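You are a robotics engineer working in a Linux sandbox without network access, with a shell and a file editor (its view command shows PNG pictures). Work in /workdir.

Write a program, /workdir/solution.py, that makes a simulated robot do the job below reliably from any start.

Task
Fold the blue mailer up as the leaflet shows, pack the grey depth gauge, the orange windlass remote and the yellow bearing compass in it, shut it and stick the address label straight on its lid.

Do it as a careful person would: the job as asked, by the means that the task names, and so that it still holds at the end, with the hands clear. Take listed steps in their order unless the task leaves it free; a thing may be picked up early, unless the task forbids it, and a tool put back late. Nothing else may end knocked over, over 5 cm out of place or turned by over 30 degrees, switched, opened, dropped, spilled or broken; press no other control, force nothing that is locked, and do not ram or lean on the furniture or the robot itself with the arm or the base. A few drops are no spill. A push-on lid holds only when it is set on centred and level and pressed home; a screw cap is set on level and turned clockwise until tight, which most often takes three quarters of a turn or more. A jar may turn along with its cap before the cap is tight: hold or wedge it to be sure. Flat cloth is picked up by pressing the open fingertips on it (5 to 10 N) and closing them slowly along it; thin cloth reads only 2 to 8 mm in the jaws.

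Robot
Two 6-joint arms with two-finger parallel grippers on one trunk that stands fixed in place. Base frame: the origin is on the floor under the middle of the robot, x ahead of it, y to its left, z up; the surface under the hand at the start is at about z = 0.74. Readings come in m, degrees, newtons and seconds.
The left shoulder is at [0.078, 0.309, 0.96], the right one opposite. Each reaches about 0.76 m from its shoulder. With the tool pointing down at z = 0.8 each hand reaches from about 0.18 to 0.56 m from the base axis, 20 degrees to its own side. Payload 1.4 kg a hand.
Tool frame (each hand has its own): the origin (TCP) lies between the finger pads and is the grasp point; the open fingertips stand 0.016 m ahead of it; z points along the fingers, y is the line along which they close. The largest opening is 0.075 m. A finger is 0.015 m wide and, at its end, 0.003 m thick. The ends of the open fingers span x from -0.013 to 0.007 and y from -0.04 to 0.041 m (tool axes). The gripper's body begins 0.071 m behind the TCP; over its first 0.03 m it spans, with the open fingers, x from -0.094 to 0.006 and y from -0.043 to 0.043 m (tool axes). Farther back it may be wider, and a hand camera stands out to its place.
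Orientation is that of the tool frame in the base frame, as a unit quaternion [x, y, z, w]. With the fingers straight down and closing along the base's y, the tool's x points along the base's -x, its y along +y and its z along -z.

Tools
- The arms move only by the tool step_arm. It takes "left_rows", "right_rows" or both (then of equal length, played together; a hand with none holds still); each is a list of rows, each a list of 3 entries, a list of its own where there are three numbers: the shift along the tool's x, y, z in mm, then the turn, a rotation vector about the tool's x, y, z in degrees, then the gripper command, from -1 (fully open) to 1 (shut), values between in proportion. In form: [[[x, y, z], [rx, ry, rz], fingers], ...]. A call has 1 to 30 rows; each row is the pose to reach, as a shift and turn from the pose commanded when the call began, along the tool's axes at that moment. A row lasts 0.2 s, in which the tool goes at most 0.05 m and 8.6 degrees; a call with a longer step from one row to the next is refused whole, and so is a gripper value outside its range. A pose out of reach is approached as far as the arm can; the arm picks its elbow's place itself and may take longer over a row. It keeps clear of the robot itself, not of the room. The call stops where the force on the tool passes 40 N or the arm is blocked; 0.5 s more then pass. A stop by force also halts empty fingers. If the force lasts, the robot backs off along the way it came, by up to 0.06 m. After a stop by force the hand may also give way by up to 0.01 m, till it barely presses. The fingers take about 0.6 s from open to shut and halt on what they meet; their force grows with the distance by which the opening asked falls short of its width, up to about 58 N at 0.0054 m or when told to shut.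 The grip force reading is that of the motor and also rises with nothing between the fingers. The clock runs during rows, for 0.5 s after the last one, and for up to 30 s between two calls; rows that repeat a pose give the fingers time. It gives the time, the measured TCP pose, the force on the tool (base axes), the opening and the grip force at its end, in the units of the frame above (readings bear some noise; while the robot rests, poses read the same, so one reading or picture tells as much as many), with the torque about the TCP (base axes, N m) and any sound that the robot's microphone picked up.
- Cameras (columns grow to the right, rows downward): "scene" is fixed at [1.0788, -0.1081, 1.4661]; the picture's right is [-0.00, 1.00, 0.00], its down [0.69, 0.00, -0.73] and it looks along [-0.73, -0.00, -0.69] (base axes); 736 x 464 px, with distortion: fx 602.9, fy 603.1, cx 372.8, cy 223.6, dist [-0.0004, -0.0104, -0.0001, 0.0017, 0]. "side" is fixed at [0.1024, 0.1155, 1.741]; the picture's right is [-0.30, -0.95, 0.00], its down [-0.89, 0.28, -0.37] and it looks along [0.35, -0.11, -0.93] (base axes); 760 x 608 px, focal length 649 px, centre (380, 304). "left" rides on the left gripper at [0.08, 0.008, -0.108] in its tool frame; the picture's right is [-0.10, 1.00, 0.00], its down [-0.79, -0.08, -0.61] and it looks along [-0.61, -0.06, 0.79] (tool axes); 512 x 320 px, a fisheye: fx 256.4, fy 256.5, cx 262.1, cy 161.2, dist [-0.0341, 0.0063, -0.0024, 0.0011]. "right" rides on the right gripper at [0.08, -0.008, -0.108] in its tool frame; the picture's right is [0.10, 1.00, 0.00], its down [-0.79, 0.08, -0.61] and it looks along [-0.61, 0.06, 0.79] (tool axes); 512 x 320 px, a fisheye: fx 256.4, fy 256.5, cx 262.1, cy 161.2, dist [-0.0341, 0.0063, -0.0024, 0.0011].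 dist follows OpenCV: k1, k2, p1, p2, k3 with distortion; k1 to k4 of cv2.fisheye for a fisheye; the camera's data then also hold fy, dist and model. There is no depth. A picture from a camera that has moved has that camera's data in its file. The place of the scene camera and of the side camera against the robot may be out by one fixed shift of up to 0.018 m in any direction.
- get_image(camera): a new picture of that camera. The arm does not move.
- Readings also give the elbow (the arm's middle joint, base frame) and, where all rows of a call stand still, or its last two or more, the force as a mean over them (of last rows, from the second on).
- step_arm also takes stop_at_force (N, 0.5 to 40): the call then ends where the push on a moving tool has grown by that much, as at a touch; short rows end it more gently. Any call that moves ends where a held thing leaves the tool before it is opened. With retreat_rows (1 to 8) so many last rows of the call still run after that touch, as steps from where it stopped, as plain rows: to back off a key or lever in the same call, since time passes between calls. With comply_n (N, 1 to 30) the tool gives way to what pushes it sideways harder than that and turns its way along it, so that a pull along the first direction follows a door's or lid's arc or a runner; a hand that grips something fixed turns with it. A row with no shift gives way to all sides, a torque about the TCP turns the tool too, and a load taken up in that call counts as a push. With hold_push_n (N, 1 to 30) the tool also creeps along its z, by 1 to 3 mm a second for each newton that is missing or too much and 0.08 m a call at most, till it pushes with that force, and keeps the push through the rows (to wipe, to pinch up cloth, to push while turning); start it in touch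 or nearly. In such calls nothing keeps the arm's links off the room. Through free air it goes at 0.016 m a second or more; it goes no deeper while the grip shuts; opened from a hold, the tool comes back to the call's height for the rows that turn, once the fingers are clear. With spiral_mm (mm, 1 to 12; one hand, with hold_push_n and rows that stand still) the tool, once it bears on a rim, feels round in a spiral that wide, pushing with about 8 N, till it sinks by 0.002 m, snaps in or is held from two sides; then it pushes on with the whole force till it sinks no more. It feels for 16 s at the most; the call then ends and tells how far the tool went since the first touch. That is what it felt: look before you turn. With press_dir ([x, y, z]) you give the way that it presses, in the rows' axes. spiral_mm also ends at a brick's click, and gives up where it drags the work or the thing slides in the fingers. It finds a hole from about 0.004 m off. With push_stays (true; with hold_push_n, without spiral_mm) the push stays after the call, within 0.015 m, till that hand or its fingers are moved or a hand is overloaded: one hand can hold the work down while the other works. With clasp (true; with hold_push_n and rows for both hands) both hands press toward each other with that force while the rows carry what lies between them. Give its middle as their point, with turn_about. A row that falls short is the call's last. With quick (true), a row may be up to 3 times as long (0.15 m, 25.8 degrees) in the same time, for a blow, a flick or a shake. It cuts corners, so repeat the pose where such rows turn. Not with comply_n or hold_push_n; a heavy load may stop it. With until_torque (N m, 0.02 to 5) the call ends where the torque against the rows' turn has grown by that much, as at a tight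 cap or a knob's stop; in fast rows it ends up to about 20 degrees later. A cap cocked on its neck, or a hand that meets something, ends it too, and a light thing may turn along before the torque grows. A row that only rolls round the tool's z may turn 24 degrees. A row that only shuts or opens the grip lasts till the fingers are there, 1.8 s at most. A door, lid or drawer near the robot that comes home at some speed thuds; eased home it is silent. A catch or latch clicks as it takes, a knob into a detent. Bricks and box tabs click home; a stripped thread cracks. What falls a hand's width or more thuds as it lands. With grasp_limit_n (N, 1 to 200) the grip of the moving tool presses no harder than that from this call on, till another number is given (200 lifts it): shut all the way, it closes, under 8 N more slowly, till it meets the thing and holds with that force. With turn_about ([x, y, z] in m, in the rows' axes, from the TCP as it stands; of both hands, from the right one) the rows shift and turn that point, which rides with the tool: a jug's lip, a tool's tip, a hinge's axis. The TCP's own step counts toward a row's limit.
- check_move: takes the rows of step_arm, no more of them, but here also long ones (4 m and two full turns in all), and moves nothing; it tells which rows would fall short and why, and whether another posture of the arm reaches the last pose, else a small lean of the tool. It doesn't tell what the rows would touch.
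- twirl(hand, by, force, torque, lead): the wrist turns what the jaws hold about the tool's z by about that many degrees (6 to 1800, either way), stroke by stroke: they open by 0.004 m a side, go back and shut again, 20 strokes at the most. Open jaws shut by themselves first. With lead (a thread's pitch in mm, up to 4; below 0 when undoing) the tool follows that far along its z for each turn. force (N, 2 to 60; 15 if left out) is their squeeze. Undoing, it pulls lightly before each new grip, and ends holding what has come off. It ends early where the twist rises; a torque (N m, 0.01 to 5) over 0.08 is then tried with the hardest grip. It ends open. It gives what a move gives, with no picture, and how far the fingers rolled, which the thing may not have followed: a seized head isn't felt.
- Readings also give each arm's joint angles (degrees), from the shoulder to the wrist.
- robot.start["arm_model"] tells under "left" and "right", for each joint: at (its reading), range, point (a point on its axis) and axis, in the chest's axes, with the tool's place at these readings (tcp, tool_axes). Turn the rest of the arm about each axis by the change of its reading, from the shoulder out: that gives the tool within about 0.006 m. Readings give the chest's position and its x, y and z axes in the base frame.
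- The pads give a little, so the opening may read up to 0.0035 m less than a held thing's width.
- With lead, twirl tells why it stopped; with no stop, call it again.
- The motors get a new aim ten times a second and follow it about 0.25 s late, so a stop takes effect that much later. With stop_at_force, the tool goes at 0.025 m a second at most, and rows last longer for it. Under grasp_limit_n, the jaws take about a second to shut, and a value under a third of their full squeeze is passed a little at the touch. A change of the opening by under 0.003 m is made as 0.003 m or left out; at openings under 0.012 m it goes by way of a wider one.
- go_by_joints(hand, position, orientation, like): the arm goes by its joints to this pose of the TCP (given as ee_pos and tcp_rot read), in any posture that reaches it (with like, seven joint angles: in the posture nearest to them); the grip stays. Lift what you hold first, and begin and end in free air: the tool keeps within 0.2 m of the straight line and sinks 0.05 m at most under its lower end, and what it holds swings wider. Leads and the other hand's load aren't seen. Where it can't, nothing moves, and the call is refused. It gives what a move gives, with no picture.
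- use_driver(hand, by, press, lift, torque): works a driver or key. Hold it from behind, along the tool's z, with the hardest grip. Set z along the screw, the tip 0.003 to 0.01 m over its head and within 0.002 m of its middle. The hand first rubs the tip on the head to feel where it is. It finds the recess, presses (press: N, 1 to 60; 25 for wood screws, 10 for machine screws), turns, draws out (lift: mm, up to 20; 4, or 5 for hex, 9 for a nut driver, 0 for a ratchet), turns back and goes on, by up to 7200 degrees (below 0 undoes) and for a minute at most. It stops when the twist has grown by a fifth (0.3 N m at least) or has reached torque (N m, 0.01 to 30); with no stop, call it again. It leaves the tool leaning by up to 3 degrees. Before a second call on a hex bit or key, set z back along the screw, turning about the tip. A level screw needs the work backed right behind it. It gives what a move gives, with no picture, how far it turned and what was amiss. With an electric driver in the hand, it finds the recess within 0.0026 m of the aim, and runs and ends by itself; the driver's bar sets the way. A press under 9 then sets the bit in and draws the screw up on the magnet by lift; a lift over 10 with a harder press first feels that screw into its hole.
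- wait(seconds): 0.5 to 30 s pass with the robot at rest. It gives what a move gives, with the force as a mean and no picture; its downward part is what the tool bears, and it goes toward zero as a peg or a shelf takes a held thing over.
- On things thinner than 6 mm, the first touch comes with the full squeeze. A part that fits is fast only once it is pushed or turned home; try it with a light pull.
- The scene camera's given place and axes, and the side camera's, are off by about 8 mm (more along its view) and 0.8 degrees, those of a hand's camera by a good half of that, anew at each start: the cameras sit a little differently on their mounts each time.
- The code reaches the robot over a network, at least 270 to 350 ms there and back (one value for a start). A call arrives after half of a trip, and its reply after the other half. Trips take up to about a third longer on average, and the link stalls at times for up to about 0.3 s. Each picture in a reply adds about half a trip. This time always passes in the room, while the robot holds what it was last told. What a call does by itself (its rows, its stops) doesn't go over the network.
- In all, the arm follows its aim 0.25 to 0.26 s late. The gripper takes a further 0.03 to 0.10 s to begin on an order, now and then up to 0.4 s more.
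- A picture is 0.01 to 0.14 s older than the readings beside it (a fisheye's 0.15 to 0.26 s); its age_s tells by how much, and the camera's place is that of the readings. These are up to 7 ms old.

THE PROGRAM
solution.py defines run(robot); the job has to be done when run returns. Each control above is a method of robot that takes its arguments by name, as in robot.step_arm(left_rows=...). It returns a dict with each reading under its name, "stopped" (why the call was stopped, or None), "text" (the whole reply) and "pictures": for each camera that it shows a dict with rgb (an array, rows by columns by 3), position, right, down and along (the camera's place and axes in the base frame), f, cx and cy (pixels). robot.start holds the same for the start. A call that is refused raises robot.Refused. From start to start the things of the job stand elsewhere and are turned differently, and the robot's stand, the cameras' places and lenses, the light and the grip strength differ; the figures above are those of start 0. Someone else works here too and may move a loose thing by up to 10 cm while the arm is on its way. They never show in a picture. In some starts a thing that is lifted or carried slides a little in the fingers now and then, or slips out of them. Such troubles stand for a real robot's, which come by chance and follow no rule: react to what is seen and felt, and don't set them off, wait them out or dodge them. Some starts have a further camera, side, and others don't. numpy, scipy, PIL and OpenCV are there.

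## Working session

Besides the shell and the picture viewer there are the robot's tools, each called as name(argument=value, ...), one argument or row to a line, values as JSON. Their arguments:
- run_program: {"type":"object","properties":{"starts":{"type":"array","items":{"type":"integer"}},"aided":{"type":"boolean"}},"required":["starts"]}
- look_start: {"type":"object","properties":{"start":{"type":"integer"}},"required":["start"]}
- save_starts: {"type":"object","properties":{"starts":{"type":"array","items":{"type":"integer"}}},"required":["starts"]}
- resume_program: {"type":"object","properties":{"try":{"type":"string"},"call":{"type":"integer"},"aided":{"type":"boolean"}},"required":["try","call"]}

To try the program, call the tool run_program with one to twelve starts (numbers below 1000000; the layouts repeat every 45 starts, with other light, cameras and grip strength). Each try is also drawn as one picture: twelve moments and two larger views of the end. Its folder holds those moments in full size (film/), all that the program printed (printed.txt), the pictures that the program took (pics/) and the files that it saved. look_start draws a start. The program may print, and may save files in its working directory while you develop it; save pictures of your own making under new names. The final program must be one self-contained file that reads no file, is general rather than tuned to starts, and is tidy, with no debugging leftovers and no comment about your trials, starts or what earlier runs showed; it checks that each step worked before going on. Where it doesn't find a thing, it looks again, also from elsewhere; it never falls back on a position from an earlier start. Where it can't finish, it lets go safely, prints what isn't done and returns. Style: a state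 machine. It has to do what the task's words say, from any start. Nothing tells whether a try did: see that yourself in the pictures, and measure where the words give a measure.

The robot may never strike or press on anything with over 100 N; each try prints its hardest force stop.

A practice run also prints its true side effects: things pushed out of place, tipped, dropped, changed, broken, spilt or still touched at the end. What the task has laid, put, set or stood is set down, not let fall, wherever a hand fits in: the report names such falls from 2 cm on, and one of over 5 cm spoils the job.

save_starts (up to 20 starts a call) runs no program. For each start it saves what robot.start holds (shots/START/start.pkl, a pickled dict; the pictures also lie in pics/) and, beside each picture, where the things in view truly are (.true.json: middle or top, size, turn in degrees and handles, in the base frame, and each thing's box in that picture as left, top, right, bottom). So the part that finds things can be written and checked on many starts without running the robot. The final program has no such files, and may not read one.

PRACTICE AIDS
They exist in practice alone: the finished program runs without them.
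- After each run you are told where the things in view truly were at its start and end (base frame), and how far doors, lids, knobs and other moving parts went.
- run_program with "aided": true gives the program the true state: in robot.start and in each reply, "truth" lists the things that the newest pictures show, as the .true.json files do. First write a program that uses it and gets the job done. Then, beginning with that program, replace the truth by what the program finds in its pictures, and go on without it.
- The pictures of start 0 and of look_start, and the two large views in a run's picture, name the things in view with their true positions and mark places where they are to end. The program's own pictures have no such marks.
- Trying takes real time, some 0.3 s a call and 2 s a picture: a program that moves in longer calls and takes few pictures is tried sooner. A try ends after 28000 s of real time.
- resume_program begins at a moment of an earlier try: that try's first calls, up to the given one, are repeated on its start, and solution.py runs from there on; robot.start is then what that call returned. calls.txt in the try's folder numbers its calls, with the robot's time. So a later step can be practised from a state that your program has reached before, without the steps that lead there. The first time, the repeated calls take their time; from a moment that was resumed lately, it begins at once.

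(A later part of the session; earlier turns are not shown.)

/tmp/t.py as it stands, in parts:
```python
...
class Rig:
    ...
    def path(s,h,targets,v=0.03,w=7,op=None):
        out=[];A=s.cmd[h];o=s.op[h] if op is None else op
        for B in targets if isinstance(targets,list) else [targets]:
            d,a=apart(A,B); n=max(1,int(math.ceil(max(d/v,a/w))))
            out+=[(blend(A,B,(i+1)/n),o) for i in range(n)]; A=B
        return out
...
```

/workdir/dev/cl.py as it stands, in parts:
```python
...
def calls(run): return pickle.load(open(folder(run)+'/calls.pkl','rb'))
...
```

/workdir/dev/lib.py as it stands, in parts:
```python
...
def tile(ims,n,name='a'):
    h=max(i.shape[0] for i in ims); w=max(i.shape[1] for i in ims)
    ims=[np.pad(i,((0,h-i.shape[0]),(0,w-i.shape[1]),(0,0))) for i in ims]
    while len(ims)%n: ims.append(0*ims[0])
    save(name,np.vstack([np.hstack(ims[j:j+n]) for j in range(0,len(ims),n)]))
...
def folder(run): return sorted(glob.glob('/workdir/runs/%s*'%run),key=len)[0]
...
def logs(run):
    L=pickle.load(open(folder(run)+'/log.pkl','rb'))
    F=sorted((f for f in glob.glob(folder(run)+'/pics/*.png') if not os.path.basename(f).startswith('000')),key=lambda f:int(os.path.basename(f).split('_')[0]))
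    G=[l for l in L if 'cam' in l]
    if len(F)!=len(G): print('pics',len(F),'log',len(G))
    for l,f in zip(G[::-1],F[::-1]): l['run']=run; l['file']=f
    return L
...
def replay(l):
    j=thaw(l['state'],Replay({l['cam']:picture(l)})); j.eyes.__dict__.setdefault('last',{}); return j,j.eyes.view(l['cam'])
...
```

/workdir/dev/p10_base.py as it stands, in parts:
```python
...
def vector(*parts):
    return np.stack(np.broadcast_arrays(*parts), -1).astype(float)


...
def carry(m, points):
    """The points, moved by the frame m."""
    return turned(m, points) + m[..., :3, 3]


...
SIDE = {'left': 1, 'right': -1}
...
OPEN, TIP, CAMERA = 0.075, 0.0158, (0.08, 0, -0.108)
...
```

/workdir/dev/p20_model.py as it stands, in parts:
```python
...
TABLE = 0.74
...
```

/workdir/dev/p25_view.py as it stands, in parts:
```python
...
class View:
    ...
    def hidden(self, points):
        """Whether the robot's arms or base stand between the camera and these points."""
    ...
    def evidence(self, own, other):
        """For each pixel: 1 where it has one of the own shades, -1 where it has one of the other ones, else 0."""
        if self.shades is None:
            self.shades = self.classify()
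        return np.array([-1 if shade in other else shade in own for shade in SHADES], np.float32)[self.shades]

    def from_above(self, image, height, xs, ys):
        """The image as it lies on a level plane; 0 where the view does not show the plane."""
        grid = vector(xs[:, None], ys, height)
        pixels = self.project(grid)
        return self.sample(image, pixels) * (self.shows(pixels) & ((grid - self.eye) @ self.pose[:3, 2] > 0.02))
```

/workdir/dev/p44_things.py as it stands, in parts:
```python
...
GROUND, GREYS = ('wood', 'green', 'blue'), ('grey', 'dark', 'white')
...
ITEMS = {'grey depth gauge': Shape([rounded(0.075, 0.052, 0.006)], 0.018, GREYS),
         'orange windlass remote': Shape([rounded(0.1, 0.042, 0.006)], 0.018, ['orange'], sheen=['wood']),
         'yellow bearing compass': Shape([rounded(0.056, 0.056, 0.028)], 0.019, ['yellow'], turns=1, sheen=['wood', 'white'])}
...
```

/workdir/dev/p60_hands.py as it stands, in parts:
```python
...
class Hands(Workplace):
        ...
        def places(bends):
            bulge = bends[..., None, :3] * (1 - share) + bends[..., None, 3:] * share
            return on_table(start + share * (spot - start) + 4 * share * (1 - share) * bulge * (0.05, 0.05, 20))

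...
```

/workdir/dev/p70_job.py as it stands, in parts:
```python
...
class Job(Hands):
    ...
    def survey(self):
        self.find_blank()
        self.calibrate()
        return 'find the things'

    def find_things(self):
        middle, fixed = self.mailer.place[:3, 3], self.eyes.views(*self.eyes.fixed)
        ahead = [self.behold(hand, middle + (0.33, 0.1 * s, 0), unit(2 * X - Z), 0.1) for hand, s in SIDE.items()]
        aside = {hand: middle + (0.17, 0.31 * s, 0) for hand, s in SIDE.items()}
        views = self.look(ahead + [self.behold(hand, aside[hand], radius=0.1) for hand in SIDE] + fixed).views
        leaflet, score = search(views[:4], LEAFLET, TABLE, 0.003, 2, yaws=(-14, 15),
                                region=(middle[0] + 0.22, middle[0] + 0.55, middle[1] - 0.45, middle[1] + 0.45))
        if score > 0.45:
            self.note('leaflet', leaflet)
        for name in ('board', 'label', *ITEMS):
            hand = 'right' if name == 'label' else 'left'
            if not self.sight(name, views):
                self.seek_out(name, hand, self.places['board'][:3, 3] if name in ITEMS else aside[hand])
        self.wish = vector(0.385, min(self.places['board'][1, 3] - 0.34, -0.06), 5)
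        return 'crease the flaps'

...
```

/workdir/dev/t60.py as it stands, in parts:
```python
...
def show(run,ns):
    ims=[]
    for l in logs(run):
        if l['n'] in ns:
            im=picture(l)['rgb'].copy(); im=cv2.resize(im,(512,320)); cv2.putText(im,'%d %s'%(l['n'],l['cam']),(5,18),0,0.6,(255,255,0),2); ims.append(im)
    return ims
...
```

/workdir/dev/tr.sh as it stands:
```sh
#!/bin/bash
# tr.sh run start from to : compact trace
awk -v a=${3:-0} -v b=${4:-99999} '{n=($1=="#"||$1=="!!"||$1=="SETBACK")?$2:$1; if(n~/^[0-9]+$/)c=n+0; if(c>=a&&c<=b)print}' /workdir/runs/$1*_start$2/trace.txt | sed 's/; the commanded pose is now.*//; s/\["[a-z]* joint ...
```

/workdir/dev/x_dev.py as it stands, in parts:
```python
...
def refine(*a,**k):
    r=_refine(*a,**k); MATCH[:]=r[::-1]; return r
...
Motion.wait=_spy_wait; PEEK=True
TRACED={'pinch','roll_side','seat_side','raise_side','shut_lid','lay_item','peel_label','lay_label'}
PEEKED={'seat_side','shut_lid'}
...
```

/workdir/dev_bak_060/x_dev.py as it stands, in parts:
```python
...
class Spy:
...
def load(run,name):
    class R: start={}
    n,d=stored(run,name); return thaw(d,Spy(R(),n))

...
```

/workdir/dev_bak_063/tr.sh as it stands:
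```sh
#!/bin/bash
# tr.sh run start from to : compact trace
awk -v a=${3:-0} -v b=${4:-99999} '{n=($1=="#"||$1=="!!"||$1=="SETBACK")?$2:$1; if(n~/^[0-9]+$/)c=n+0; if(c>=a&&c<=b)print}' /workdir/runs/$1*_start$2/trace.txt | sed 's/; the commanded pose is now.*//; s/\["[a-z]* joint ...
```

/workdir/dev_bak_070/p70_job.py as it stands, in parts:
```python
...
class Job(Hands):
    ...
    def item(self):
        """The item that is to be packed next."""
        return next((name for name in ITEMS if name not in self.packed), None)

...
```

```bash
cd /workdir/dev; cat > t81.py <<'EOF'
from lib import *
import sys
def near_edge(views,show=None):
    xs,ys=np.arange(0.04,0.4,0.002),np.arange(-0.6,0.5,0.01)
    steps=[]
    for v in views:
        grid=vector(xs[:,None],ys,TABLE)
        m=v.from_above(v.evidence(['wood'],GREYS+('teal',)),TABLE,xs,ys)*~v.hidden(grid.reshape(-1,3)).reshape(grid.shape[:2])
        if show is not None: show.append(np.repeat(np.uint8(127+127*m[::-1,::-1,None]),3,2).repeat(2,1))
        steps.append((np.maximum(m[6:],0)*np.maximum(-m[:-6],0)).sum(1))
    s=np.convolve(np.sum(steps,0),np.ones(5),'same')/5
    k=s.argmax(); other=s[abs(np.arange(len(s))-k)>8].max()
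    return xs[k+3],s[k],other
ims=[]
for run in sorted(glob.glob('/workdir/runs/07[01]_start*')):
    r=os.path.basename(run); L=logs(r); cp=pickle.load(open(run+'/cp.pkl','rb'))
    a=[n for n,(s,_) in cp.items() if s=='find the things'][-1]; b=[n for n,(s,_) in cp.items() if s=='crease the flaps'][0]
    V=[replay(l)[1] for l in L if a<l['n']<=b][:6]
    bk=[t['centre'] for l in L for t in l['truth'] or [] if 'basket' in t['name']]
    sh=[]
    print(r,''.join(v.camera[0] for v in V),'true %.3f'%(bk[0][0]-0.41),np.round(near_edge(V,sh),3),np.round(near_edge([v for v in V if v.camera=='scene']),3),np.round(near_edge([v for v in V if v.camera in SIDE]),3))
    ims.append(sh[0])
tile(ims,6)
EOF
OMP_NUM_THREADS=1 python3 t81.py
```

```text
070_start0 sslrlr true 0.170 [ 0.164 56.607  5.855] [ 0.164 33.371  5.384] [ 0.162 25.554  1.166]
070_start1 sslrlr true 0.220 [  0.222 112.764   2.61 ] [ 0.22  53.005  0.687] [ 0.228 32.891  0.842]
070_start10 sslrlr true 0.220 [  0.224 147.941   4.581] [ 0.226 52.89   1.101] [ 0.226 39.534  0.743]
070_start11 sslrlr true 0.170 [ 0.17  81.743 20.983] [ 0.166 39.843 20.983] [ 0.17  54.236  1.777]
070_start12 sslrlr true 0.220 [  0.214 120.165   0.883] [ 0.216 26.375  0.085] [ 0.218 26.943  0.883]Traceback (most recent call last):
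  File "/workdir/dev/t81.py", line 21, in <module>
    print(r,''.join(v.camera[0] for v in V),'true %.3f'%(bk[0][0]-0.41),np.round(near_edge(V,sh),3),np.round(near_edge([v for v in V if v.camera=='scene']),3),np.round(near_edge([v for v in V if v.camera in SIDE]),3))
                                                         ~~^^^
IndexError: list index out of range
```

```bash
cd /workdir/dev; sed -i "s/'true %.3f'%(bk\[0\]\[0\]-0.41)/'true %.3f'%(bk[0][0]-0.41 if bk else 0)/" t81.py; OMP_NUM_THREADS=1 python3 t81.py
```

```text
070_start0 sslrlr true 0.170 [ 0.164 56.607  5.855] [ 0.164 33.371  5.384] [ 0.162 25.554  1.166]
070_start1 sslrlr true 0.220 [  0.222 112.764   2.61 ] [ 0.22  53.005  0.687] [ 0.228 32.891  0.842]
070_start10 sslrlr true 0.220 [  0.224 147.941   4.581] [ 0.226 52.89   1.101] [ 0.226 39.534  0.743]
070_start11 sslrlr true 0.170 [ 0.17  81.743 20.983] [ 0.166 39.843 20.983] [ 0.17  54.236  1.777]
070_start12 sslrlr true 0.220 [  0.214 120.165   0.883] [ 0.216 26.375  0.085] [ 0.218 26.943  0.883]
070_start13 sslrlr true 0.000 [  0.27  102.045   0.389] [ 0.272 46.674  0.   ] [0.046 0.    0.   ]
070_start2 sslrlr true 0.120 [ 0.128 22.854 19.167] [ 0.128 12.709  8.307] [ 0.124 10.578  4.621]
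070_start4 sslrlr true 0.270 [  0.274 107.321  17.369] [ 0.274 26.917  0.422] [ 0.278 29.116  0.819]
070_start6 sslrlr true 0.000 [ 0.116 68.165 12.106] [ 0.116 61.017  2.15 ] [0.354 8.235 6.83 ]
070_start7 sslrlr true 0.220 [  0.206 102.51    5.638] [ 0.206 32.16   5.638] [ 0.208 10.164  0.046]
070_start8 sslrlr true 0.120 [ 0.116 49.458  7.699] [0.114 8.85  1.893] [ 0.118 42.769  3.01 ]
070_start9 sslrlr true 0.170 [  0.176 169.622   4.071] [ 0.174 49.189  1.532] [ 0.176 38.219  1.377]
071_start11 sslrlr true 0.170 [ 0.17 79.79 20.72] [ 0.166 39.862 20.72 ] [ 0.17  53.038  1.786]
071_start12 sslrlr true 0.220 [  0.216 119.471   0.919] [ 0.216 26.621  0.112] [ 0.218 26.861  0.919]
071_start13 sslrlr true 0.270 [  0.27  103.175   0.393] [ 0.272 46.676  0.   ] [0.046 0.    0.   ]
071_start2 sslrlr true 0.120 [ 0.128 25.286 19.539] [ 0.128 14.36   8.295] [ 0.124 11.476  4.241]
071_start20 sslrlr true 0.170 [ 0.168 90.135 10.194] [ 0.168 45.5    3.167] [ 0.168 36.857  4.163]
071_start23 sslrlr true 0.120 [ 0.13  92.014 24.761] [ 0.13  76.362  3.603] [0.132 8.915 1.931]
071_start31 sslrlr true 0.120 [ 0.122 93.536  5.697] [ 0.12  67.044  3.383] [ 0.126 39.219  1.717]
071_start33 sslrlr true 0.270 [ 0.272 92.556  2.143] [ 0.274 18.564  0.728] [ 0.274 37.397  0.873]
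071_start36 sslrlr true 0.270 [ 0.27  85.805  1.027] [ 0.27  28.298  0.   ] [0.046 0.    0.   ]
071_start4 sslrlr true 0.270 [  0.274 108.296  17.388] [ 0.276 27.06   0.275] [ 0.278 28.938  0.76 ]
071_start40 sslrlr true 0.120 [0.338 4.054 2.117] [0.114 2.    1.888] [0.342 0.98  0.949]
071_start6 sslrlr true 0.120 [ 0.116 69.324 11.032] [ 0.116 61.42   2.196] [0.354 7.144 6.904]
```

```bash
cd /workdir/dev; W=200 ./tr.sh 071 13 640 760; echo; W=200 ./tr.sh 071 12 690 900
```

```text
 641 grasp l 54.4
# 642 lay the item t1312 cpu225 | fr=88 Ltop=80 Linner=99 Rtop=80 Rinner=99
 649 look ls q0.68 (0.392 -0.174 6) | 
 653 grip True 0.37 [-16.3 1. ] 0.0 expected [ 0.4 -0.23 0.84] -17 [0.395, -0.227, 0.842] yaw -99 tilt 10
# 655 fetch an item t1335 cpu226 | Ltop=80 Linner=99 Rtop=80 Rinner=99
 658 sight compass True 0.73 (0.400 -0.227 -16) [0.4, -0.227, 0.752] yaw -99 tilt 0
# 658 fetch an item t1342 cpu226 | Ltop=80 Linner=99 Rtop=80 Rinner=99
 660 sight gauge True 0.94 (0.657 0.121 87) [0.661, 0.117, 0.758] yaw -94 tilt 0
 choose -2.1 l [0.015, -25.0, -0.01, 18.0, -8.0] [-0.9 2. 2. -2.1 2. 2. 2. ] 0s
 choose -0.9 l [-0.003, 8.873, 0.643, 20.0, -8.0, 12.0, 180.0] [-0.9 2. 2. -0.8 1.8 -0.9 1.8] 2s
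# 660 fetch an item t1348 cpu229 | Ltop=80 Linner=99 Rtop=80 Rinner=99
 662 sight remote True 0.80 (0.568 0.118 94) [0.571, 0.118, 0.758] yaw -87 tilt 0
 choose 0.2 l [0.017, -25.0, 0.12, -15.429, -4.784] [0.2 2. 2. 0.2 2. 2. 3.5] 0s
 choose 0.1 r [-0.013, -42.0, 0.835, -20.0, -5.094, -0.384, -154.397] [0.1 2. 2. 0.1 2. 0.1 3.2] 1s
 rake 1.1 [90.0, 0.046, 0.03] [-0.331, -1.446, 6.515, -22.994] [1.6 2. 2. 1.1 2. 2. ]
 666 sight remote True 0.77 (0.567 0.121 93) [0.571, 0.118, 0.758] yaw -87 tilt 0
# 671 fetch an item t1372 cpu233 | Ltop=80 Linner=99 Rtop=80 Rinner=99
 673 sight remote True 0.90 (0.542 0.119 101) [0.545, 0.115, 0.758] yaw -80 tilt 0
 choose 0.5 l [0.02, -25.0, 0.776, -14.488, -2.623] [0.5 2. 2. 0.5 2. 2. 3.5] 1s
 choose 0.3 l [-0.012, -21.901, 0.353, -14.543, -3.651, -9.911, -153.431] [0.3 2. 2. 0.4 1.9 0.5 3.5] 2s
 rake 1.0 [180.0, 0.045, 0.03] [0.334, -8.0, -1.555, -3.871] [1.6 2. 2. 1. 2. 2. ]
 677 sight remote True 0.72 (0.543 0.117 100) [0.545, 0.115, 0.758] yaw -80 tilt 0
# 682 fetch an item t1396 cpu237 | Ltop=80 Linner=99 Rtop=80 Rinner=99
 684 sight remote True 0.73 (0.546 0.082 97) [0.55, 0.082, 0.758] yaw -83 tilt 0
 choose 0.9 l [-0.02, -25.0, -0.926, 12.287, 0.073] 0s
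 choose 0.7 r [-0.005, -40.518, 0.044, -21.486, -0.994, 1.79, -78.056] [0.9 2. 2. 0.7 2. 0.7 3.1] 2s
 692 sight remote True 0.48 (0.545 0.083 97) [0.55, 0.082, 0.758] yaw -83 tilt 0
 698 grasp r 41.4
# 699 lay the item t1427 cpu240 | Ltop=80 Linner=99 Rtop=80 Rinner=99
 705 look rs q0.78 (0.393 -0.174 6) | 
 706 grip True 0.32 [7.8 0.1] 0.1 expected [ 0.394 -0.176 0.832] 5 [0.4, -0.176, 0.838] yaw -174 tilt 3
# 708 fetch an item t1448 cpu241 | Ltop=80 Linner=99 Rtop=80 Rinner=99
 712 sight remote True 0.70 (0.407 -0.174 6) [0.407, -0.174, 0.752] yaw -175 tilt 0
# 712 fetch an item t1461 cpu241 | Ltop=80 Linner=99 Rtop=80 Rinner=99
 714 sight gauge True 0.74 (0.658 0.123 88) [0.661, 0.117, 0.758] yaw -94 tilt 0
 choose -2.1 l [0.015, -25.0, -0.828, 18.0, -8.0] [-0.8 2. 2. -2.1 2. 2. 2. ] 0s
 choose -0.9 l [-0.0, 7.795, 0.209, 20.0, -8.0, 3.198, 142.47] [-0.9 2. 2. -0.9 2. -0.9 1.8] 2s
 rake 1.2 [90.0, 0.132, 0.03] [-0.089, -4.888, 7.887, -45.715] [1.6 2. 2. 1.2 2. 2. ]
 720 sight gauge True 0.56 (0.659 0.121 87) [0.661, 0.117, 0.758] yaw -94 tilt 0
# 726 fetch an item t1494 cpu245 | Ltop=80 Linner=99 Rtop=80 Rinner=99
 728 sight gauge False 0.31 [0.644, 0.115, 0.758] yaw -81 tilt 0
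 732 sight gauge True 0.77 (0.640 0.118 100) [0.644, 0.115, 0.758] yaw -81 tilt 0
 choose -2.0 l [0.015, -25.0, -0.945, 18.0, -4.479] [-0. 2. 2. -2. 2. 2. 2.] 0s
 choose -0.6 l [0.005, 4.063, 0.52, 7.395, -7.918, -0.359, 176.275] [-0.4 2. 2. -0.5 2. -0.6 2.6] 2s
 choose -0.6 l [0.003, 5.025, 0.382, 5.953, -7.962, 1.525, 180.0] [-0.4 2. 2. -0.5 2. -0.6 2.7] 2s
 station -0.6 (0.345 -0.184 8) l 1s
 station -1.7 (0.408 -0.148 -49) r 1s
 station -0.6 (0.412 -0.022 32) l 1s
 station -1.7 (0.307 -0.148 17) r 1s
 station -0.6 (0.366 -0.080 15) l 1s
 station -1.5 (0.385 -0.206 -35) r 1s
 SETBACK 732 there is no room for the hands fetch_item/prepare
 738 look ls q0.72 (0.396 -0.175 6) | 
 740 look ls q0.74 (0.396 -0.175 6) | 
# 740 fetch an item t1526 cpu259 | Ltop=80 Linner=99 Rtop=80 Rinner=99
 742 sight gauge True 0.73 (0.641 0.121 101) [0.644, 0.115, 0.758] yaw -81 tilt 0
 choose -2.0 l [0.013, -25.0, -0.115, 17.992, -4.965] [ 0. 2. 2. -2. 2. 2. 2.] 0s
 choose -0.6 l [0.005, 4.98, 0.544, 4.191, -8.0, -2.993, 152.612] [-0.4 2. 2. -0.5 2. -0.6 2.7] 2s
 choose -0.6 l [-0.0, 7.146, 0.202, 4.596, -8.0, -0.379, 144.8] [-0.2 2. 2. -0.5 2. -0.6 2.7] 2s
 station -0.6 (0.344 -0.121 5) l 1s
 station -1.7 (0.314 0.026 -41) r 1s
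 station -0.6 (0.430 -0.116 23) l 1s
 station -1.5 (0.340 -0.194 -41) r 1s
 station -0.6 (0.356 -0.052 30) l 1s
 station -1.6 (0.311 0.015 -39) r 1s
 SETBACK 742 there is no room for the hands fetch_item/prepare
 746 look ls q0.67 (0.396 -0.174 6) | 
 748 look ls q0.72 (0.396 -0.174 6) | 
# 748 fetch an item t1553 cpu271 | Ltop=80 Linner=99 Rtop=80 Rinner=99
 750 sight gauge True 0.89 (0.640 0.121 99) [0.644, 0.115, 0.758] yaw -81 tilt 0
 choose -2.0 l [0.015, -25.0, -0.744, 18.0, -3.94] [-0.1 2. 2. -2. 2. 2. 2. ] 0s
 choose -0.6 l [-0.014, 6.534, 0.82, 9.402, -8.0, 0.103, 157.175] [-0.5 2. 2. -0.6 2. -0.6 2.5] 2s
 choose -0.6 l [0.007, 4.385, 0.588, 4.397, -7.736, 0.036, 162.384] [-0.5 2. 2. -0.6 2. -0.6 2.7] 2s
 station -0.6 (0.316 -0.204 1) l 1s
 station -1.6 (0.381 -0.181 -55) r 1s
 station -0.6 (0.351 -0.029 32) l 1s
 station -1.5 (0.348 -0.255 -19) r 1s
 station -0.6 (0.343 -0.112 32) l 1s
 station -1.5 (0.316 -0.012 -55) r 1s
 SETBACK 750 there is no room for the hands fetch_item/prepare
 755 look rs q0.72 (0.398 -0.175 6) | 
 757 look ls q0.83 (0.398 -0.176 7) | 
# 757 fetch an item t1578 cpu283 | Ltop=80 Linner=99 Rtop=80 Rinner=99
 760 sight gauge True 0.93 (0.639 0.117 99) [0.644, 0.115, 0.758] yaw -81 tilt 0
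 choose -1.7 l [-0.015, -26.679, -0.648, 18.0, -8.0] [-0.2 2. 2. -1.7 2. 2. 2. ] 1s
 choose -0.6 l [0.003, 6.451, 0.345, 0.337, -8.0, -0.196, 8.818] [-0.4 2. 2. -0.5 2. -0.6 2.9] 2s
 choose -0.6 l [0.003, 6.389, 0.685, 5.897, -8.0, 0.302, 70.525] [-0.2 2. 2. -0.5 2. -0.6 2.7] 2s
 station -0.6 (0.328 -0.194 3) l 1s
 station -1.5 (0.370 -0.016 5) r 1s
 station -0.6 (0.313 -0.048 14) l 1s
 station -1.4 (0.426 -0.163 -49) r 1s
 station -0.6 (0.310 -0.081 8) l 1s
 station -1.4 (0.333 -0.229 -49) r 1s
 SETBACK 760 there is no room for the hands fetch_item/prepare

# 690 fetch an item t1466 cpu167 | Ltop=85 Linner=95 Rtop=80 Rinner=99
 692 sight gauge True 0.67 (0.591 0.132 92) [0.591, 0.136, 0.758] yaw -87 tilt 0
 choose 0.7 l [-0.015, -27.855, -0.452, 16.194, -0.919] 0s
 choose 0.0 l [0.002, -27.599, -0.756, 23.719, -0.707, -4.058, 46.526] [1.6 2. 2. 0.1 2. 0. 1.5] 2s
 station 0.2 (0.363 -0.140 -2) l 1s
 station -0.4 (0.408 -0.122 -3) r 1s
 station 0.3 (0.399 -0.053 19) l 1s
 station -0.8 (0.331 0.019 -26) r 1s
 station 0.3 (0.370 -0.105 -16) l 1s
 station -0.0 (0.418 -0.166 -15) r 1s
 choose 1.4 l [-0.039, 0.024, -13.617, -0.079] 2s
 697 look ls q0.64 (0.366 -0.049 -0) | 
 703 grasp l 9.0
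 710 look ls q0.71 (0.398 -0.050 19) | 
 slide True (0.399 -0.053 19) -> (0.398 -0.050 19)
 choose -0.0 l [-0.001, -29.176, -0.092, 21.515, -4.894, -3.864, 77.949] [ 2.5 2. 2. 0. 2. -0. 1.7] 2s
 SETBACK 710 there is no room for the hands fetch_item/prepare
 714 look rs q0.85 (0.398 -0.049 19) | 
 716 look ls q0.90 (0.398 -0.049 19) | 
# 716 fetch an item t1520 cpu182 | Ltop=84 Linner=95 Rtop=80 Rinner=99
 719 sight gauge True 0.68 (0.590 0.133 95) [0.591, 0.136, 0.758] yaw -87 tilt 0
 choose 0.9 l [-0.014, -27.688, -0.423, 18.0, -0.012] 0s
 choose 0.1 l [0.006, -26.197, -0.321, 23.458, -1.3, -4.999, 14.439] [1.9 2. 2. 0.1 2. 0.1 1.5] 2s
 station 0.3 (0.354 -0.002 -11) l 2s
 station -0.1 (0.395 -0.183 -43) r 1s
 station 0.4 (0.374 -0.064 -2) l 2s
 station -0.1 (0.368 -0.115 -41) r 1s
 station 0.2 (0.342 0.050 7) l 2s
 station -0.9 (0.373 -0.128 -48) r 1s
 choose 1.3 l [-0.041, 0.023, -13.457, -0.518] 2s
 723 look ls q0.76 (0.399 -0.049 19) | 
 726 grasp l 9.0
 732 look ls q0.67 (0.374 -0.064 -2) | 
 slide True (0.374 -0.064 -2) -> (0.374 -0.064 -2)
 choose -0.0 l [-0.002, -29.675, -0.425, 19.691, -1.901, -3.705, 141.665] [ 2.2 2. 2. -0. 2. -0. 1.9] 2s
 SETBACK 732 there is no room for the hands fetch_item/prepare
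 736 look ls q0.77 (0.375 -0.064 -2) | 
 738 look ls q0.74 (0.375 -0.064 -2) | 
# 738 fetch an item t1576 cpu197 | Ltop=84 Linner=95 Rtop=80 Rinner=99
 740 sight gauge True 0.74 (0.590 0.136 93) [0.591, 0.136, 0.758] yaw -87 tilt 0
 choose 0.7 l [-0.015, -26.443, -0.533, 17.178, -0.926] 0s
 choose -0.0 l [-0.002, -30.066, -0.741, 23.178, -2.58, -4.446, 55.523] [ 2.4 2. 2. -0. 2. -0. 1.6] 2s
 station 0.2 (0.349 0.011 14) l 1s
 station -0.8 (0.383 0.064 -7) r 1s
 station 0.3 (0.334 -0.103 -23) l 1s
 station -0.2 (0.347 0.071 35) r 1s
 station -0.0 (0.394 -0.046 3) l 1s
 station -0.8 (0.342 0.065 6) r 1s
 choose 1.0 l [-0.04, 0.027, -15.102, -0.652] 2s
 746 look ls q0.61 (0.375 -0.063 -2) | 
 752 grasp l 9.0
 759 look ls q0.82 (0.338 -0.103 -23) | 
 slide True (0.334 -0.103 -23) -> (0.338 -0.103 -23)
 choose -0.0 l [0.007, -24.868, -0.669, 25.173, -2.12, -4.172, 36.405] [ 1.9 2. 2. -0. 2. 0. 1.4] 2s
 SETBACK 759 there is no room for the hands fetch_item/prepare
 763 look rs q0.73 (0.338 -0.102 -23) | 
 765 look ls q0.80 (0.337 -0.101 -23) | 
# 765 fetch an item t1637 cpu212 | Ltop=84 Linner=95 Rtop=80 Rinner=99
 769 sight gauge True 0.86 (0.587 0.134 93) [0.591, 0.136, 0.758] yaw -87 tilt 0
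 choose 0.8 l [-0.015, -26.643, -0.476, 18.0, -0.345] 0s
 choose 0.1 l [0.001, -28.297, -0.652, 25.373, -1.236, -5.276, 10.469] [2.3 2. 2. 0.1 2. 0.1 1.4] 2s
 station 0.3 (0.343 -0.079 4) l 2s
 station -0.4 (0.318 0.021 -35) r 1s
 station 0.3 (0.392 -0.124 -11) l 2s
 station -0.8 (0.393 -0.153 -50) r 1s
 station 0.3 (0.340 -0.090 -17) l 2s
 station -0.8 (0.291 0.055 -41) r 1s
 choose 1.1 l [-0.041, 0.025, -14.77, -0.713] 2s
 775 look ls q0.77 (0.337 -0.103 -23) | 
 780 grasp l 9.0
 787 look ls q0.75 (0.339 -0.088 -17) | 
 slide True (0.340 -0.090 -17) -> (0.339 -0.088 -17)
 choose 0.0 l [0.01, -23.366, -0.73, 24.108, -3.214, -4.855, 52.173] [2. 2. 2. 0. 2. 0. 1.5] 2s
 SETBACK 787 there is no room for the hands fetch_item/prepare
 791 look ls q0.76 (0.337 -0.085 -16) | 
 793 look ls q0.76 (0.337 -0.085 -16) | 
# 793 fetch an item t1705 cpu229 | Ltop=84 Linner=95 Rtop=80 Rinner=99
 795 sight gauge True 0.82 (0.588 0.133 93) [0.591, 0.136, 0.758] yaw -87 tilt 0
 choose 0.9 l [-0.015, -27.589, -0.5, 17.827, -0.185] 0s
 choose -0.1 l [-0.003, -29.97, -0.378, 17.559, -5.448, -2.997, 176.289] [ 2.7 2. 2. -0.1 2. -0.1 2. ] 2s
 station 0.3 (0.367 -0.059 9) l 2s
 station -0.2 (0.359 -0.067 -42) r 1s
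 station 0.3 (0.360 -0.131 0) l 2s
 station -0.3 (0.356 -0.124 -24) r 1s
 station 0.1 (0.354 -0.123 -22) l 2s
 station -0.8 (0.394 -0.185 -37) r 1s
 choose 1.1 l [-0.042, 0.022, -13.718, -0.198] 2s
 800 look ls q0.75 (0.339 -0.088 -17) | 
 806 grasp l 9.0
 813 look ls q0.65 (0.360 -0.128 0) | 
 slide True (0.360 -0.131 0) -> (0.360 -0.128 0)
 choose 0.0 l [0.006, -25.85, -0.271, 22.505, -3.528, -4.373, 151.973] [2.2 2. 2. 0. 2. 0. 1.6] 2s
 SETBACK 813 there is no room for the hands fetch_item/prepare
 817 look rs q0.78 (0.361 -0.126 0) | 
 819 look ls q0.77 (0.359 -0.127 1) | 
# 819 fetch an item t1762 cpu244 | Ltop=84 Linner=95 Rtop=80 Rinner=99
 822 sight gauge True 0.73 (0.589 0.131 92) [0.591, 0.136, 0.758] yaw -87 tilt 0
 choose 0.8 l [-0.014, -27.757, -0.568, 17.984, -0.379] 0s
 choose 0.1 l [-0.0, -29.224, -0.944, 22.33, -2.721, -4.703, 24.429] [2.3 2. 2. 0.1 2. 0.1 1.6] 2s
 station 0.3 (0.397 -0.088 -16) l 1s
 station -0.9 (0.392 -0.160 -1) r 1s
 station 0.3 (0.390 -0.091 7) l 1s
 station -0.3 (0.336 0.098 -4) r 1s
 station 0.4 (0.381 -0.114 -5) l 1s
 station -0.2 (0.388 -0.147 -32) r 1s
 choose 1.3 l [-0.042, 0.022, -12.939, -1.0] 2s
 828 look ls q0.69 (0.360 -0.128 0) | 
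 834 grasp l 9.0
 841 look ls q0.70 (0.382 -0.114 -4) | 
 slide True (0.381 -0.114 -5) -> (0.382 -0.114 -4)
 choose 0.1 l [0.013, -22.623, -0.349, 24.135, -3.205, -4.659, 113.266] [1.8 2. 2. 0.1 2. 0.1 1.5] 2s
 845 sight gauge True 0.76 (0.588 0.132 93) [0.591, 0.136, 0.758] yaw -87 tilt 0
 849 grasp l 56.2
# 850 lay the item t1829 cpu257 | Ltop=84 Linner=95 Rtop=80 Rinner=99
 !! 851 row 4 (left hand): the held thing left the tool
 SETBACK 851 row 4 (left hand): the held thing left the tool
 855 look rs q0.76 (0.383 -0.110 -5) | 
 857 look rs q0.74 (0.383 -0.110 -5) | 
# 857 lay the item t1837 cpu259 | Ltop=84 Linner=95 Rtop=80 Rinner=99
# 857 fetch an item t1837 cpu259 | Ltop=84 Linner=95 Rtop=80 Rinner=99
 861 sight gauge True 0.97 (0.572 0.169 130) [0.575, 0.17, 0.758] yaw -49 tilt 0
 choose 0.9 l [-0.015, -25.0, -0.371, 8.523, 0.014] 0s
 choose 0.9 l [0.015, -26.756, -0.14, 18.59, -0.052, -11.21, 38.049] 1s
 867 sight gauge True 0.90 (0.575 0.167 129) [0.575, 0.17, 0.758] yaw -49 tilt 0
 873 grasp l 54.6
# 874 lay the item t1864 cpu260 | Ltop=84 Linner=95 Rtop=80 Rinner=99
 881 look ls q0.67 (0.383 -0.113 -5) | 
 882 grip True 0.65 [-2.5 -0.5] -0.3 expected [ 0.394 -0.064 0.837] 175 [0.392, -0.064, 0.851] yaw -12 tilt 11
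# 884 fetch an item t1886 cpu262 | Ltop=84 Linner=95 Rtop=80 Rinner=99
 887 sight gauge True 0.57 (0.403 -0.070 180) [0.406, -0.063, 0.752] yaw 4 tilt 0
# 887 fetch an item t1894 cpu262 | Ltop=84 Linner=95 Rtop=80 Rinner=99
# 887 fold the lid flaps t1894 cpu262 | Ltop=84 Linner=95 Rtop=80 Rinner=99
 choose 0.9 r [0.21, 0.041, 45.64, 0.223] help 0.9 [0.06, 0.02, -28.31, -0.95] 5s
 893 look ls q0.66 (0.381 -0.114 -4) | 
 897 grasp l 2.7
```

```bash
cd /workdir/dev; cat p57_pack.py; cat t60.py; cat > t82.py <<'EOF'
from lib import *
import sys
run=sys.argv[1]; C=pickle.load(open(folder(run)+'/calls.pkl','rb'))
for c in C:
    if int(sys.argv[2])<=c['n']<=int(sys.argv[3]):
        a=c['arms'][sys.argv[4]]
        print(c['n'],c['stack'][2:5],c['rows'][sys.argv[4]],'tip',carry(a['pose'],(0,0,TIP)).round(4),'meant',carry(a['meant'],(0,0,TIP)).round(4),'z',a['pose'][:3,2].round(2),'op %.1f'%(1000*a['opening']),a['force'].round())
EOF
OMP_NUM_THREADS=1 python3 t82.py 071_start13 715 727 left;  OMP_NUM_THREADS=1 python3 t60.py 071_start13 "[714,719,720,728,731,732]"
```

```text
# ---------------------------------------------------------------- ways to handle the items

SLOTS = dict(zip(ITEMS, ((0.012, 0.051), (0.006, -0.002), (0.008, -0.056))))


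def item_balls(shape):
    """An item as balls in its own frame."""
    (length, width), radius = shape.half - 0.011, 0.012
    return np.array([(x, y, shape.height / 2, radius) for x in np.linspace(-length, length, 4) for y in (-width, 0, width)])


def item_grip(shape, along, lean, flip):
    """The tool's pose in the frame of an item that it holds across its width."""
    return tool_at(leaning(90 - 90 * sign(flip), 0, lean), vector(along, 0, 0.0055), vector(corner(lean), 0, TIP))


def take(mailer, shape, place, grip, askew, tilt):
    """Takes an item up; the jaws may come down askew, and then turn it as they shut."""
    width, middle = 2 * shape.half[1], np.array([0, 0, shape.height / 2])
    slant = np.radians(askew) * (shape.turns > 1)
    chord = width / np.cos(slant) + 0.014 * abs(np.tan(slant))
    opening = np.minimum(chord + 0.016, OPEN)
    pose = place @ frame(turn(Z, askew)) @ hinge(middle, X, tilt) @ grip
    return Manoeuvre(
        margins=[(OPEN - chord) / 0.008], liking=-(slant / 0.6) ** 2 - (tilt / 15) ** 2,
        hover=[Step(backed_off(pose, 0.04), opening, card=mailer)], enter=[Step(pose, opening, card=mailer)],
        shut=[Step(pose, width, told=0)] * 2,
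        lift=[Step(shift(0, 0, 0.01) @ pose, width, told=0), Step(backed_off(shift(0, 0, 0.015) @ pose, 0.03), width, card=mailer, told=0)])


def rake(mailer, shape, place, heading, length, opening, flip, yaw, *leans):
    """Pushes or pulls an item along a heading of its own; fingertips that are spread keep it from turning."""
    rotation = leaning(90 - 90 * sign(flip) + yaw, *leans)
    rim = (FINGER_RIM + np.sign(FINGER_RIM) * Y * opening / 2 - (0, 0, TIP)) @ np.swapaxes(rotation, -1, -2)
    rise = 0.006 - rim[..., 2].min(-1)
    ahead = np.where(rim[..., 2] + rise[..., None] < shape.height + 0.002, rim[..., 0], -1).max(-1)
    behind = ahead + size(turn(Z, heading)[:2, 0] * shape.half)

    def step(on, up=0.0):
        return Step(place @ frame(turn(Z, heading)) @ tool_at(rotation, vector(on - behind, 0, rise + up)), opening, card=mailer)

    return Manoeuvre(liking=-0.4 * rotation[..., 2, 2], hover=[step(-0.005, 0.022)], enter=[step(-0.005)],
                     work=[step(share * length) for share in (0, 0.5, 1)], leave=[step(length - 0.004, up) for up in (0, 0.03)])


def lay(mailer, shape, place, grip, cant, drop=0.09):
    """Lowers an item to its place, canted about its length, and lets it go."""
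    width = 2 * shape.half[1]
    pose = place @ hinge(vector(0, -sign(cant) * shape.half[1], 0), X, cant) @ grip
    free = shift(*(mailer.place[:3, 0] * -0.005)) @ pose
    return Manoeuvre(
        liking=-(cant / 20) ** 2, hover=[Step(shift(0, 0, drop) @ free, width, card=mailer, told=0)],
        lower=[Step(shift(0, 0, up) @ free, width, card=mailer, told=0) for up in (0.05, 0.025)]
        + [Step(shift(0, 0, 0.006) @ pose, width, told=0), Step(pose, width, -2 * Z, told=0)],
        leave=[Step(pose, width + 0.005, card=mailer)] * 2
        + [Step(shift(0, 0, up) @ free, width + 0.005, card=mailer) for up in (0.035, 0.08)])


def fetching(fetch, bring):
    """A manoeuvre at a loose thing and one at the mailer, as one."""
    for step in fetch.steps:
        step.loose = True
    return Manoeuvre(list(fetch.margins) + list(bring.margins), fetch.liking + bring.liking, **fetch.parts,
                     **{'then ' + part: steps for part, steps in bring.parts.items()})
from lib import *
def show(run,ns):
    ims=[]
    for l in logs(run):
        if l['n'] in ns:
            im=picture(l)['rgb'].copy(); im=cv2.resize(im,(512,320)); cv2.putText(im,'%d %s'%(l['n'],l['cam']),(5,18),0,0.6,(255,255,0),2); ims.append(im)
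    return ims
if __name__=='__main__':
    tile(show(sys.argv[1],eval(sys.argv[2])),3)
715 ['travel', 'approach', 'rake_item'] 18 tip [0.703 0.122 0.786] meant [0.704 0.121 0.784] z [ 0.7  -0.19 -0.69] op 29.9 [-0. -0.  0.]
716 ['travel', 'approach', 'rake_item'] 1 tip [0.704 0.121 0.783] meant [0.704 0.121 0.784] z [ 0.7  -0.18 -0.69] op 29.9 [-5.  1. -0.]
717 ['travel', 'approach', 'rake_item'] 1 tip [0.706 0.122 0.786] meant [0.704 0.122 0.784] z [ 0.7  -0.18 -0.69] op 29.9 [ 3. -0. -1.]
718 ['travel', 'approach', 'rake_item'] 1 tip [0.703 0.123 0.783] meant [0.704 0.122 0.784] z [ 0.7  -0.18 -0.7 ] op 29.9 [ 2. -1. -1.]
721 ['approach', 'rake_item', 'fetch_item'] 1 tip [0.705 0.117 0.785] meant [0.706 0.118 0.784] z [ 0.7  -0.2  -0.69] op 29.9 [-1.  1.  0.]
722 ['approach', 'rake_item', 'fetch_item'] 1 tip [0.708 0.121 0.783] meant [0.706 0.118 0.784] z [ 0.7  -0.19 -0.69] op 29.9 [ 4. -1. -1.]
723 ['approach', 'rake_item', 'fetch_item'] 1 tip [0.702 0.118 0.78 ] meant [0.706 0.118 0.784] z [ 0.69 -0.19 -0.7 ] op 29.9 [0. 0. 0.]
724 ['approach', 'rake_item', 'fetch_item'] 1 tip [0.708 0.118 0.788] meant [0.706 0.118 0.784] z [ 0.71 -0.19 -0.68] op 29.9 [0. 0. 0.]
725 ['rake_item', 'fetch_item', 'drive'] 30 tip [0.571 0.124 0.763] meant [0.573 0.125 0.792] z [ 0.7  -0.2  -0.69] op 29.9 [ 1. -1. -1.]
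726 ['rake_item', 'fetch_item', 'drive'] 7 tip [0.575 0.124 0.794] meant [0.573 0.125 0.792] z [ 0.7  -0.19 -0.69] op 29.9 [-0. -1. -1.]
727 ['travel', 'gaze', 'behold'] 5 tip [0.49  0.137 0.854] meant [0.487 0.138 0.853] z [ 0.32 -0.1  -0.94] op 22.0 [ 3. -2.  0.]
```

View /workdir/v/a.png

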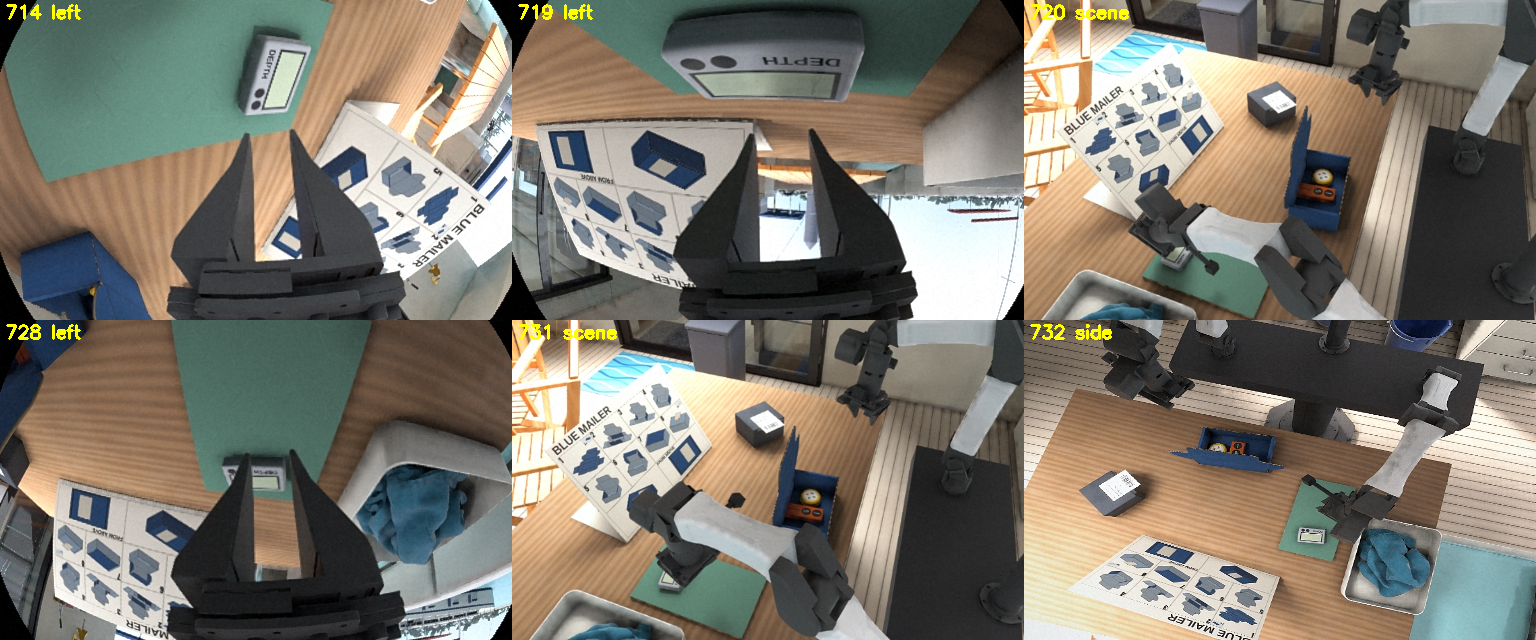

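```bash
cd /workdir/dev; cat > t83.py <<'EOF'
from lib import *
import sys
rng=np.random.default_rng(0)
for run in sys.argv[1:]:
  L=logs(run); C=pickle.load(open(folder(run)+'/calls.pkl','rb'))
  for c in C:
    if c['stack'][2:3]==['approach'] or c['stack'][1:2]==['approach']:
        prev=[l for l in L if l['n']<c['n'] and l['cam'] in SIDE and c['n']-l['n']<=2]
        if not prev: continue
        l=prev[-1]; j,v=replay(l)
        if not j.item or j.item not in j.places or 'peel_label' in c['stack']: continue
        sh=ITEMS[j.item]; R=[]
        for dz in np.arange(-0.016,0.0161,0.002):
            p=j.places[j.item].copy(); p[2,3]+=dz
            q,m=refine([v],sh,p,(0.02,0.02,10),rng,other=('green',)); R.append((m,dz))
        tip=carry(j.arms[l['cam']].pose,(0,0,TIP))
        print(run,l['n'],l['cam'][0],j.item.split()[-1],'rake' if 'rake_item' in c['stack'] else 'take','tip',tip.round(3),'best dz %.0f m %.2f at0 %.2f'%(1000*max(R)[1],max(R)[0],R[8][0]),np.round([r[0] for r in R[::2]],2))
EOF
OMP_NUM_THREADS=1 python3 t83.py 071_start13 071_start12 071_start4 071_start11 071_start36 071_start31
```

```text
071_start13 634 l compass take tip [0.46  0.124 0.787] best dz 0 m 0.66 at0 0.66 [0.12 0.17 0.41 0.49 0.66 0.43 0.41 0.34 0.18]
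071_start13 665 l remote rake tip [0.605 0.12  0.781] best dz -4 m 0.90 at0 0.75 [0.5  0.64 0.77 0.9  0.75 0.49 0.46 0.44 0.54]
071_start13 676 l remote rake tip [0.529 0.188 0.779] best dz 6 m 0.82 at0 0.71 [0.65 0.67 0.69 0.69 0.71 0.77 0.81 0.79 0.81]
071_start13 691 r remote take tip [0.539 0.056 0.788] best dz -4 m 0.59 at0 0.50 [0.3  0.31 0.43 0.59 0.5  0.37 0.32 0.31 0.3 ]
071_start13 719 l gauge rake tip [0.703 0.123 0.783] best dz -2 m 0.74 at0 0.57 [0.38 0.49 0.47 0.63 0.57 0.4  0.37 0.32 0.28]
071_start12 627 l remote take tip [0.541 0.166 0.794] best dz 2 m 0.74 at0 0.73 [0.35 0.47 0.59 0.71 0.73 0.67 0.48 0.45 0.45]
071_start12 653 l compass take tip [0.432 0.182 0.788] best dz 2 m 0.85 at0 0.79 [0.07 0.08 0.13 0.48 0.79 0.65 0.43 0.37 0.32]
071_start12 678 l gauge rake tip [0.674 0.17  0.783] best dz 0 m 0.76 at0 0.76 [0.49 0.48 0.49 0.58 0.76 0.47 0.42 0.38 0.36]
071_start12 686 l gauge rake tip [0.578 0.228 0.78 ] best dz -4 m 0.89 at0 0.73 [0.48 0.59 0.77 0.89 0.73 0.53 0.4  0.34 0.46]
071_start12 844 l gauge take tip [0.577 0.15  0.794] best dz -2 m 0.82 at0 0.76 [0.48 0.53 0.63 0.79 0.76 0.57 0.46 0.45 0.45]
071_start12 866 l gauge take tip [0.547 0.186 0.792] best dz -2 m 0.97 at0 0.91 [0.49 0.5  0.63 0.9  0.91 0.62 0.49 0.47 0.45]
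071_start4 617 l compass take tip [0.497 0.247 0.788] best dz 0 m 0.70 at0 0.70 [0.11 0.21 0.4  0.48 0.7  0.44 0.33 0.16 0.19]
071_start4 644 l remote rake tip [0.644 0.239 0.785] best dz -4 m 0.92 at0 0.67 [0.48 0.57 0.76 0.92 0.67 0.47 0.45 0.56 0.35]
071_start4 656 l remote take tip [0.564 0.205 0.799] best dz -2 m 0.87 at0 0.84 [0.48 0.54 0.65 0.83 0.84 0.66 0.59 0.52 0.47]
071_start4 685 l gauge rake tip [0.745 0.231 0.783] best dz -4 m 0.60 at0 0.35 [0.4  0.42 0.42 0.6  0.35 0.29 0.25 0.21 0.11]
071_start4 703 l gauge rake tip [0.725 0.236 0.782] best dz -4 m 0.67 at0 0.37 [0.47 0.48 0.46 0.67 0.37 0.36 0.31 0.26 0.27]
071_start4 714 l gauge rake tip [0.718 0.238 0.78 ] best dz -4 m 0.61 at0 0.42 [0.28 0.48 0.49 0.61 0.42 0.37 0.31 0.42 0.36]
071_start4 725 l gauge rake tip [0.712 0.235 0.785] best dz -4 m 0.68 at0 0.42 [0.48 0.45 0.52 0.68 0.42 0.38 0.35 0.38 0.38]
071_start4 736 l gauge take tip [0.597 0.195 0.789] best dz -4 m 0.78 at0 0.57 [0.49 0.5  0.58 0.78 0.57 0.44 0.41 0.38 0.25]
071_start11 703 l compass take tip [0.499 0.26  0.788] best dz 0 m 0.72 at0 0.72 [0.16 0.4  0.46 0.57 0.72 0.47 0.39 0.35 0.28]
071_start11 730 l remote rake tip [0.644 0.276 0.783] best dz -2 m 0.91 at0 0.82 [0.55 0.57 0.72 0.89 0.82 0.58 0.62 0.52 0.45]
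071_start11 739 l remote take tip [0.558 0.234 0.794] best dz -2 m 0.85 at0 0.80 [0.49 0.56 0.68 0.82 0.8  0.66 0.55 0.48 0.47]
071_start11 766 l gauge rake tip [0.746 0.279 0.784] best dz -2 m 0.65 at0 0.56 [0.28 0.37 0.32 0.43 0.56 0.41 0.24 0.19 0.16]
071_start11 780 l gauge rake tip [0.737 0.283 0.785] best dz 0 m 0.67 at0 0.67 [0.27 0.31 0.38 0.49 0.67 0.43 0.24 0.21 0.3 ]
071_start11 792 l gauge rake tip [0.722 0.28  0.783] best dz -2 m 0.74 at0 0.56 [0.29 0.48 0.49 0.61 0.56 0.4  0.38 0.32 0.3 ]
071_start11 804 l gauge rake tip [0.71  0.281 0.784] best dz 0 m 0.96 at0 0.96 [0.38 0.59 0.61 0.77 0.96 0.67 0.41 0.24 0.31]
071_start11 814 l gauge take tip [0.592 0.218 0.792] best dz -2 m 0.80 at0 0.71 [0.5  0.5  0.58 0.78 0.71 0.53 0.45 0.42 0.38]
071_start36 579 l compass take tip [0.497 0.111 0.787] best dz 2 m 0.52 at0 0.51 [0.12 0.16 0.38 0.41 0.51 0.5  0.42 0.39 0.31]
071_start36 611 l remote rake tip [0.633 0.118 0.781] best dz -4 m 0.86 at0 0.71 [0.42 0.47 0.63 0.86 0.71 0.47 0.39 0.36 0.34]
071_start36 622 l remote take tip [0.529 0.122 0.786] best dz -4 m 0.71 at0 0.56 [0.33 0.41 0.51 0.71 0.56 0.45 0.44 0.42 0.39]
071_start36 651 l gauge rake tip [0.744 0.1   0.779] best dz -2 m 0.91 at0 0.87 [0.53 0.53 0.58 0.89 0.87 0.84 0.74 0.73 0.69]
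071_start36 662 l gauge rake tip [0.709 0.109 0.785] best dz -2 m 0.73 at0 0.62 [0.28 0.38 0.49 0.52 0.62 0.41 0.36 0.28 0.26]
071_start36 676 l gauge rake tip [0.7   0.114 0.784] best dz -2 m 0.81 at0 0.55 [0.38 0.46 0.48 0.69 0.55 0.42 0.38 0.35 0.3 ]
071_start36 687 l gauge take tip [0.56  0.096 0.787] best dz -2 m 0.74 at0 0.62 [0.3  0.33 0.5  0.62 0.62 0.43 0.36 0.35 0.22]
071_start31 601 l compass take tip [0.615 0.14  0.789] best dz 0 m 0.51 at0 0.51 [0.13 0.19 0.4  0.47 0.51 0.46 0.42 0.37 0.32]
071_start31 629 l gauge rake tip [0.412 0.112 0.778] best dz -6 m 0.83 at0 0.64 [0.6  0.68 0.8  0.8  0.64 0.45 0.41 0.43 0.42]
071_start31 642 l remote rake tip [0.542 0.193 0.781] best dz 12 m 0.53 at0 0.45 [0.42 0.4  0.43 0.43 0.45 0.42 0.48 0.53 0.31]
071_start31 667 r remote take tip [0.555 0.05  0.788] best dz -2 m 0.55 at0 0.54 [0.24 0.28 0.32 0.49 0.54 0.43 0.32 0.29 0.3 ]
071_start31 694 r gauge take tip [0.469 0.086 0.791] best dz 0 m 0.82 at0 0.82 [0.29 0.45 0.49 0.6  0.82 0.65 0.48 0.35 0.36]
```

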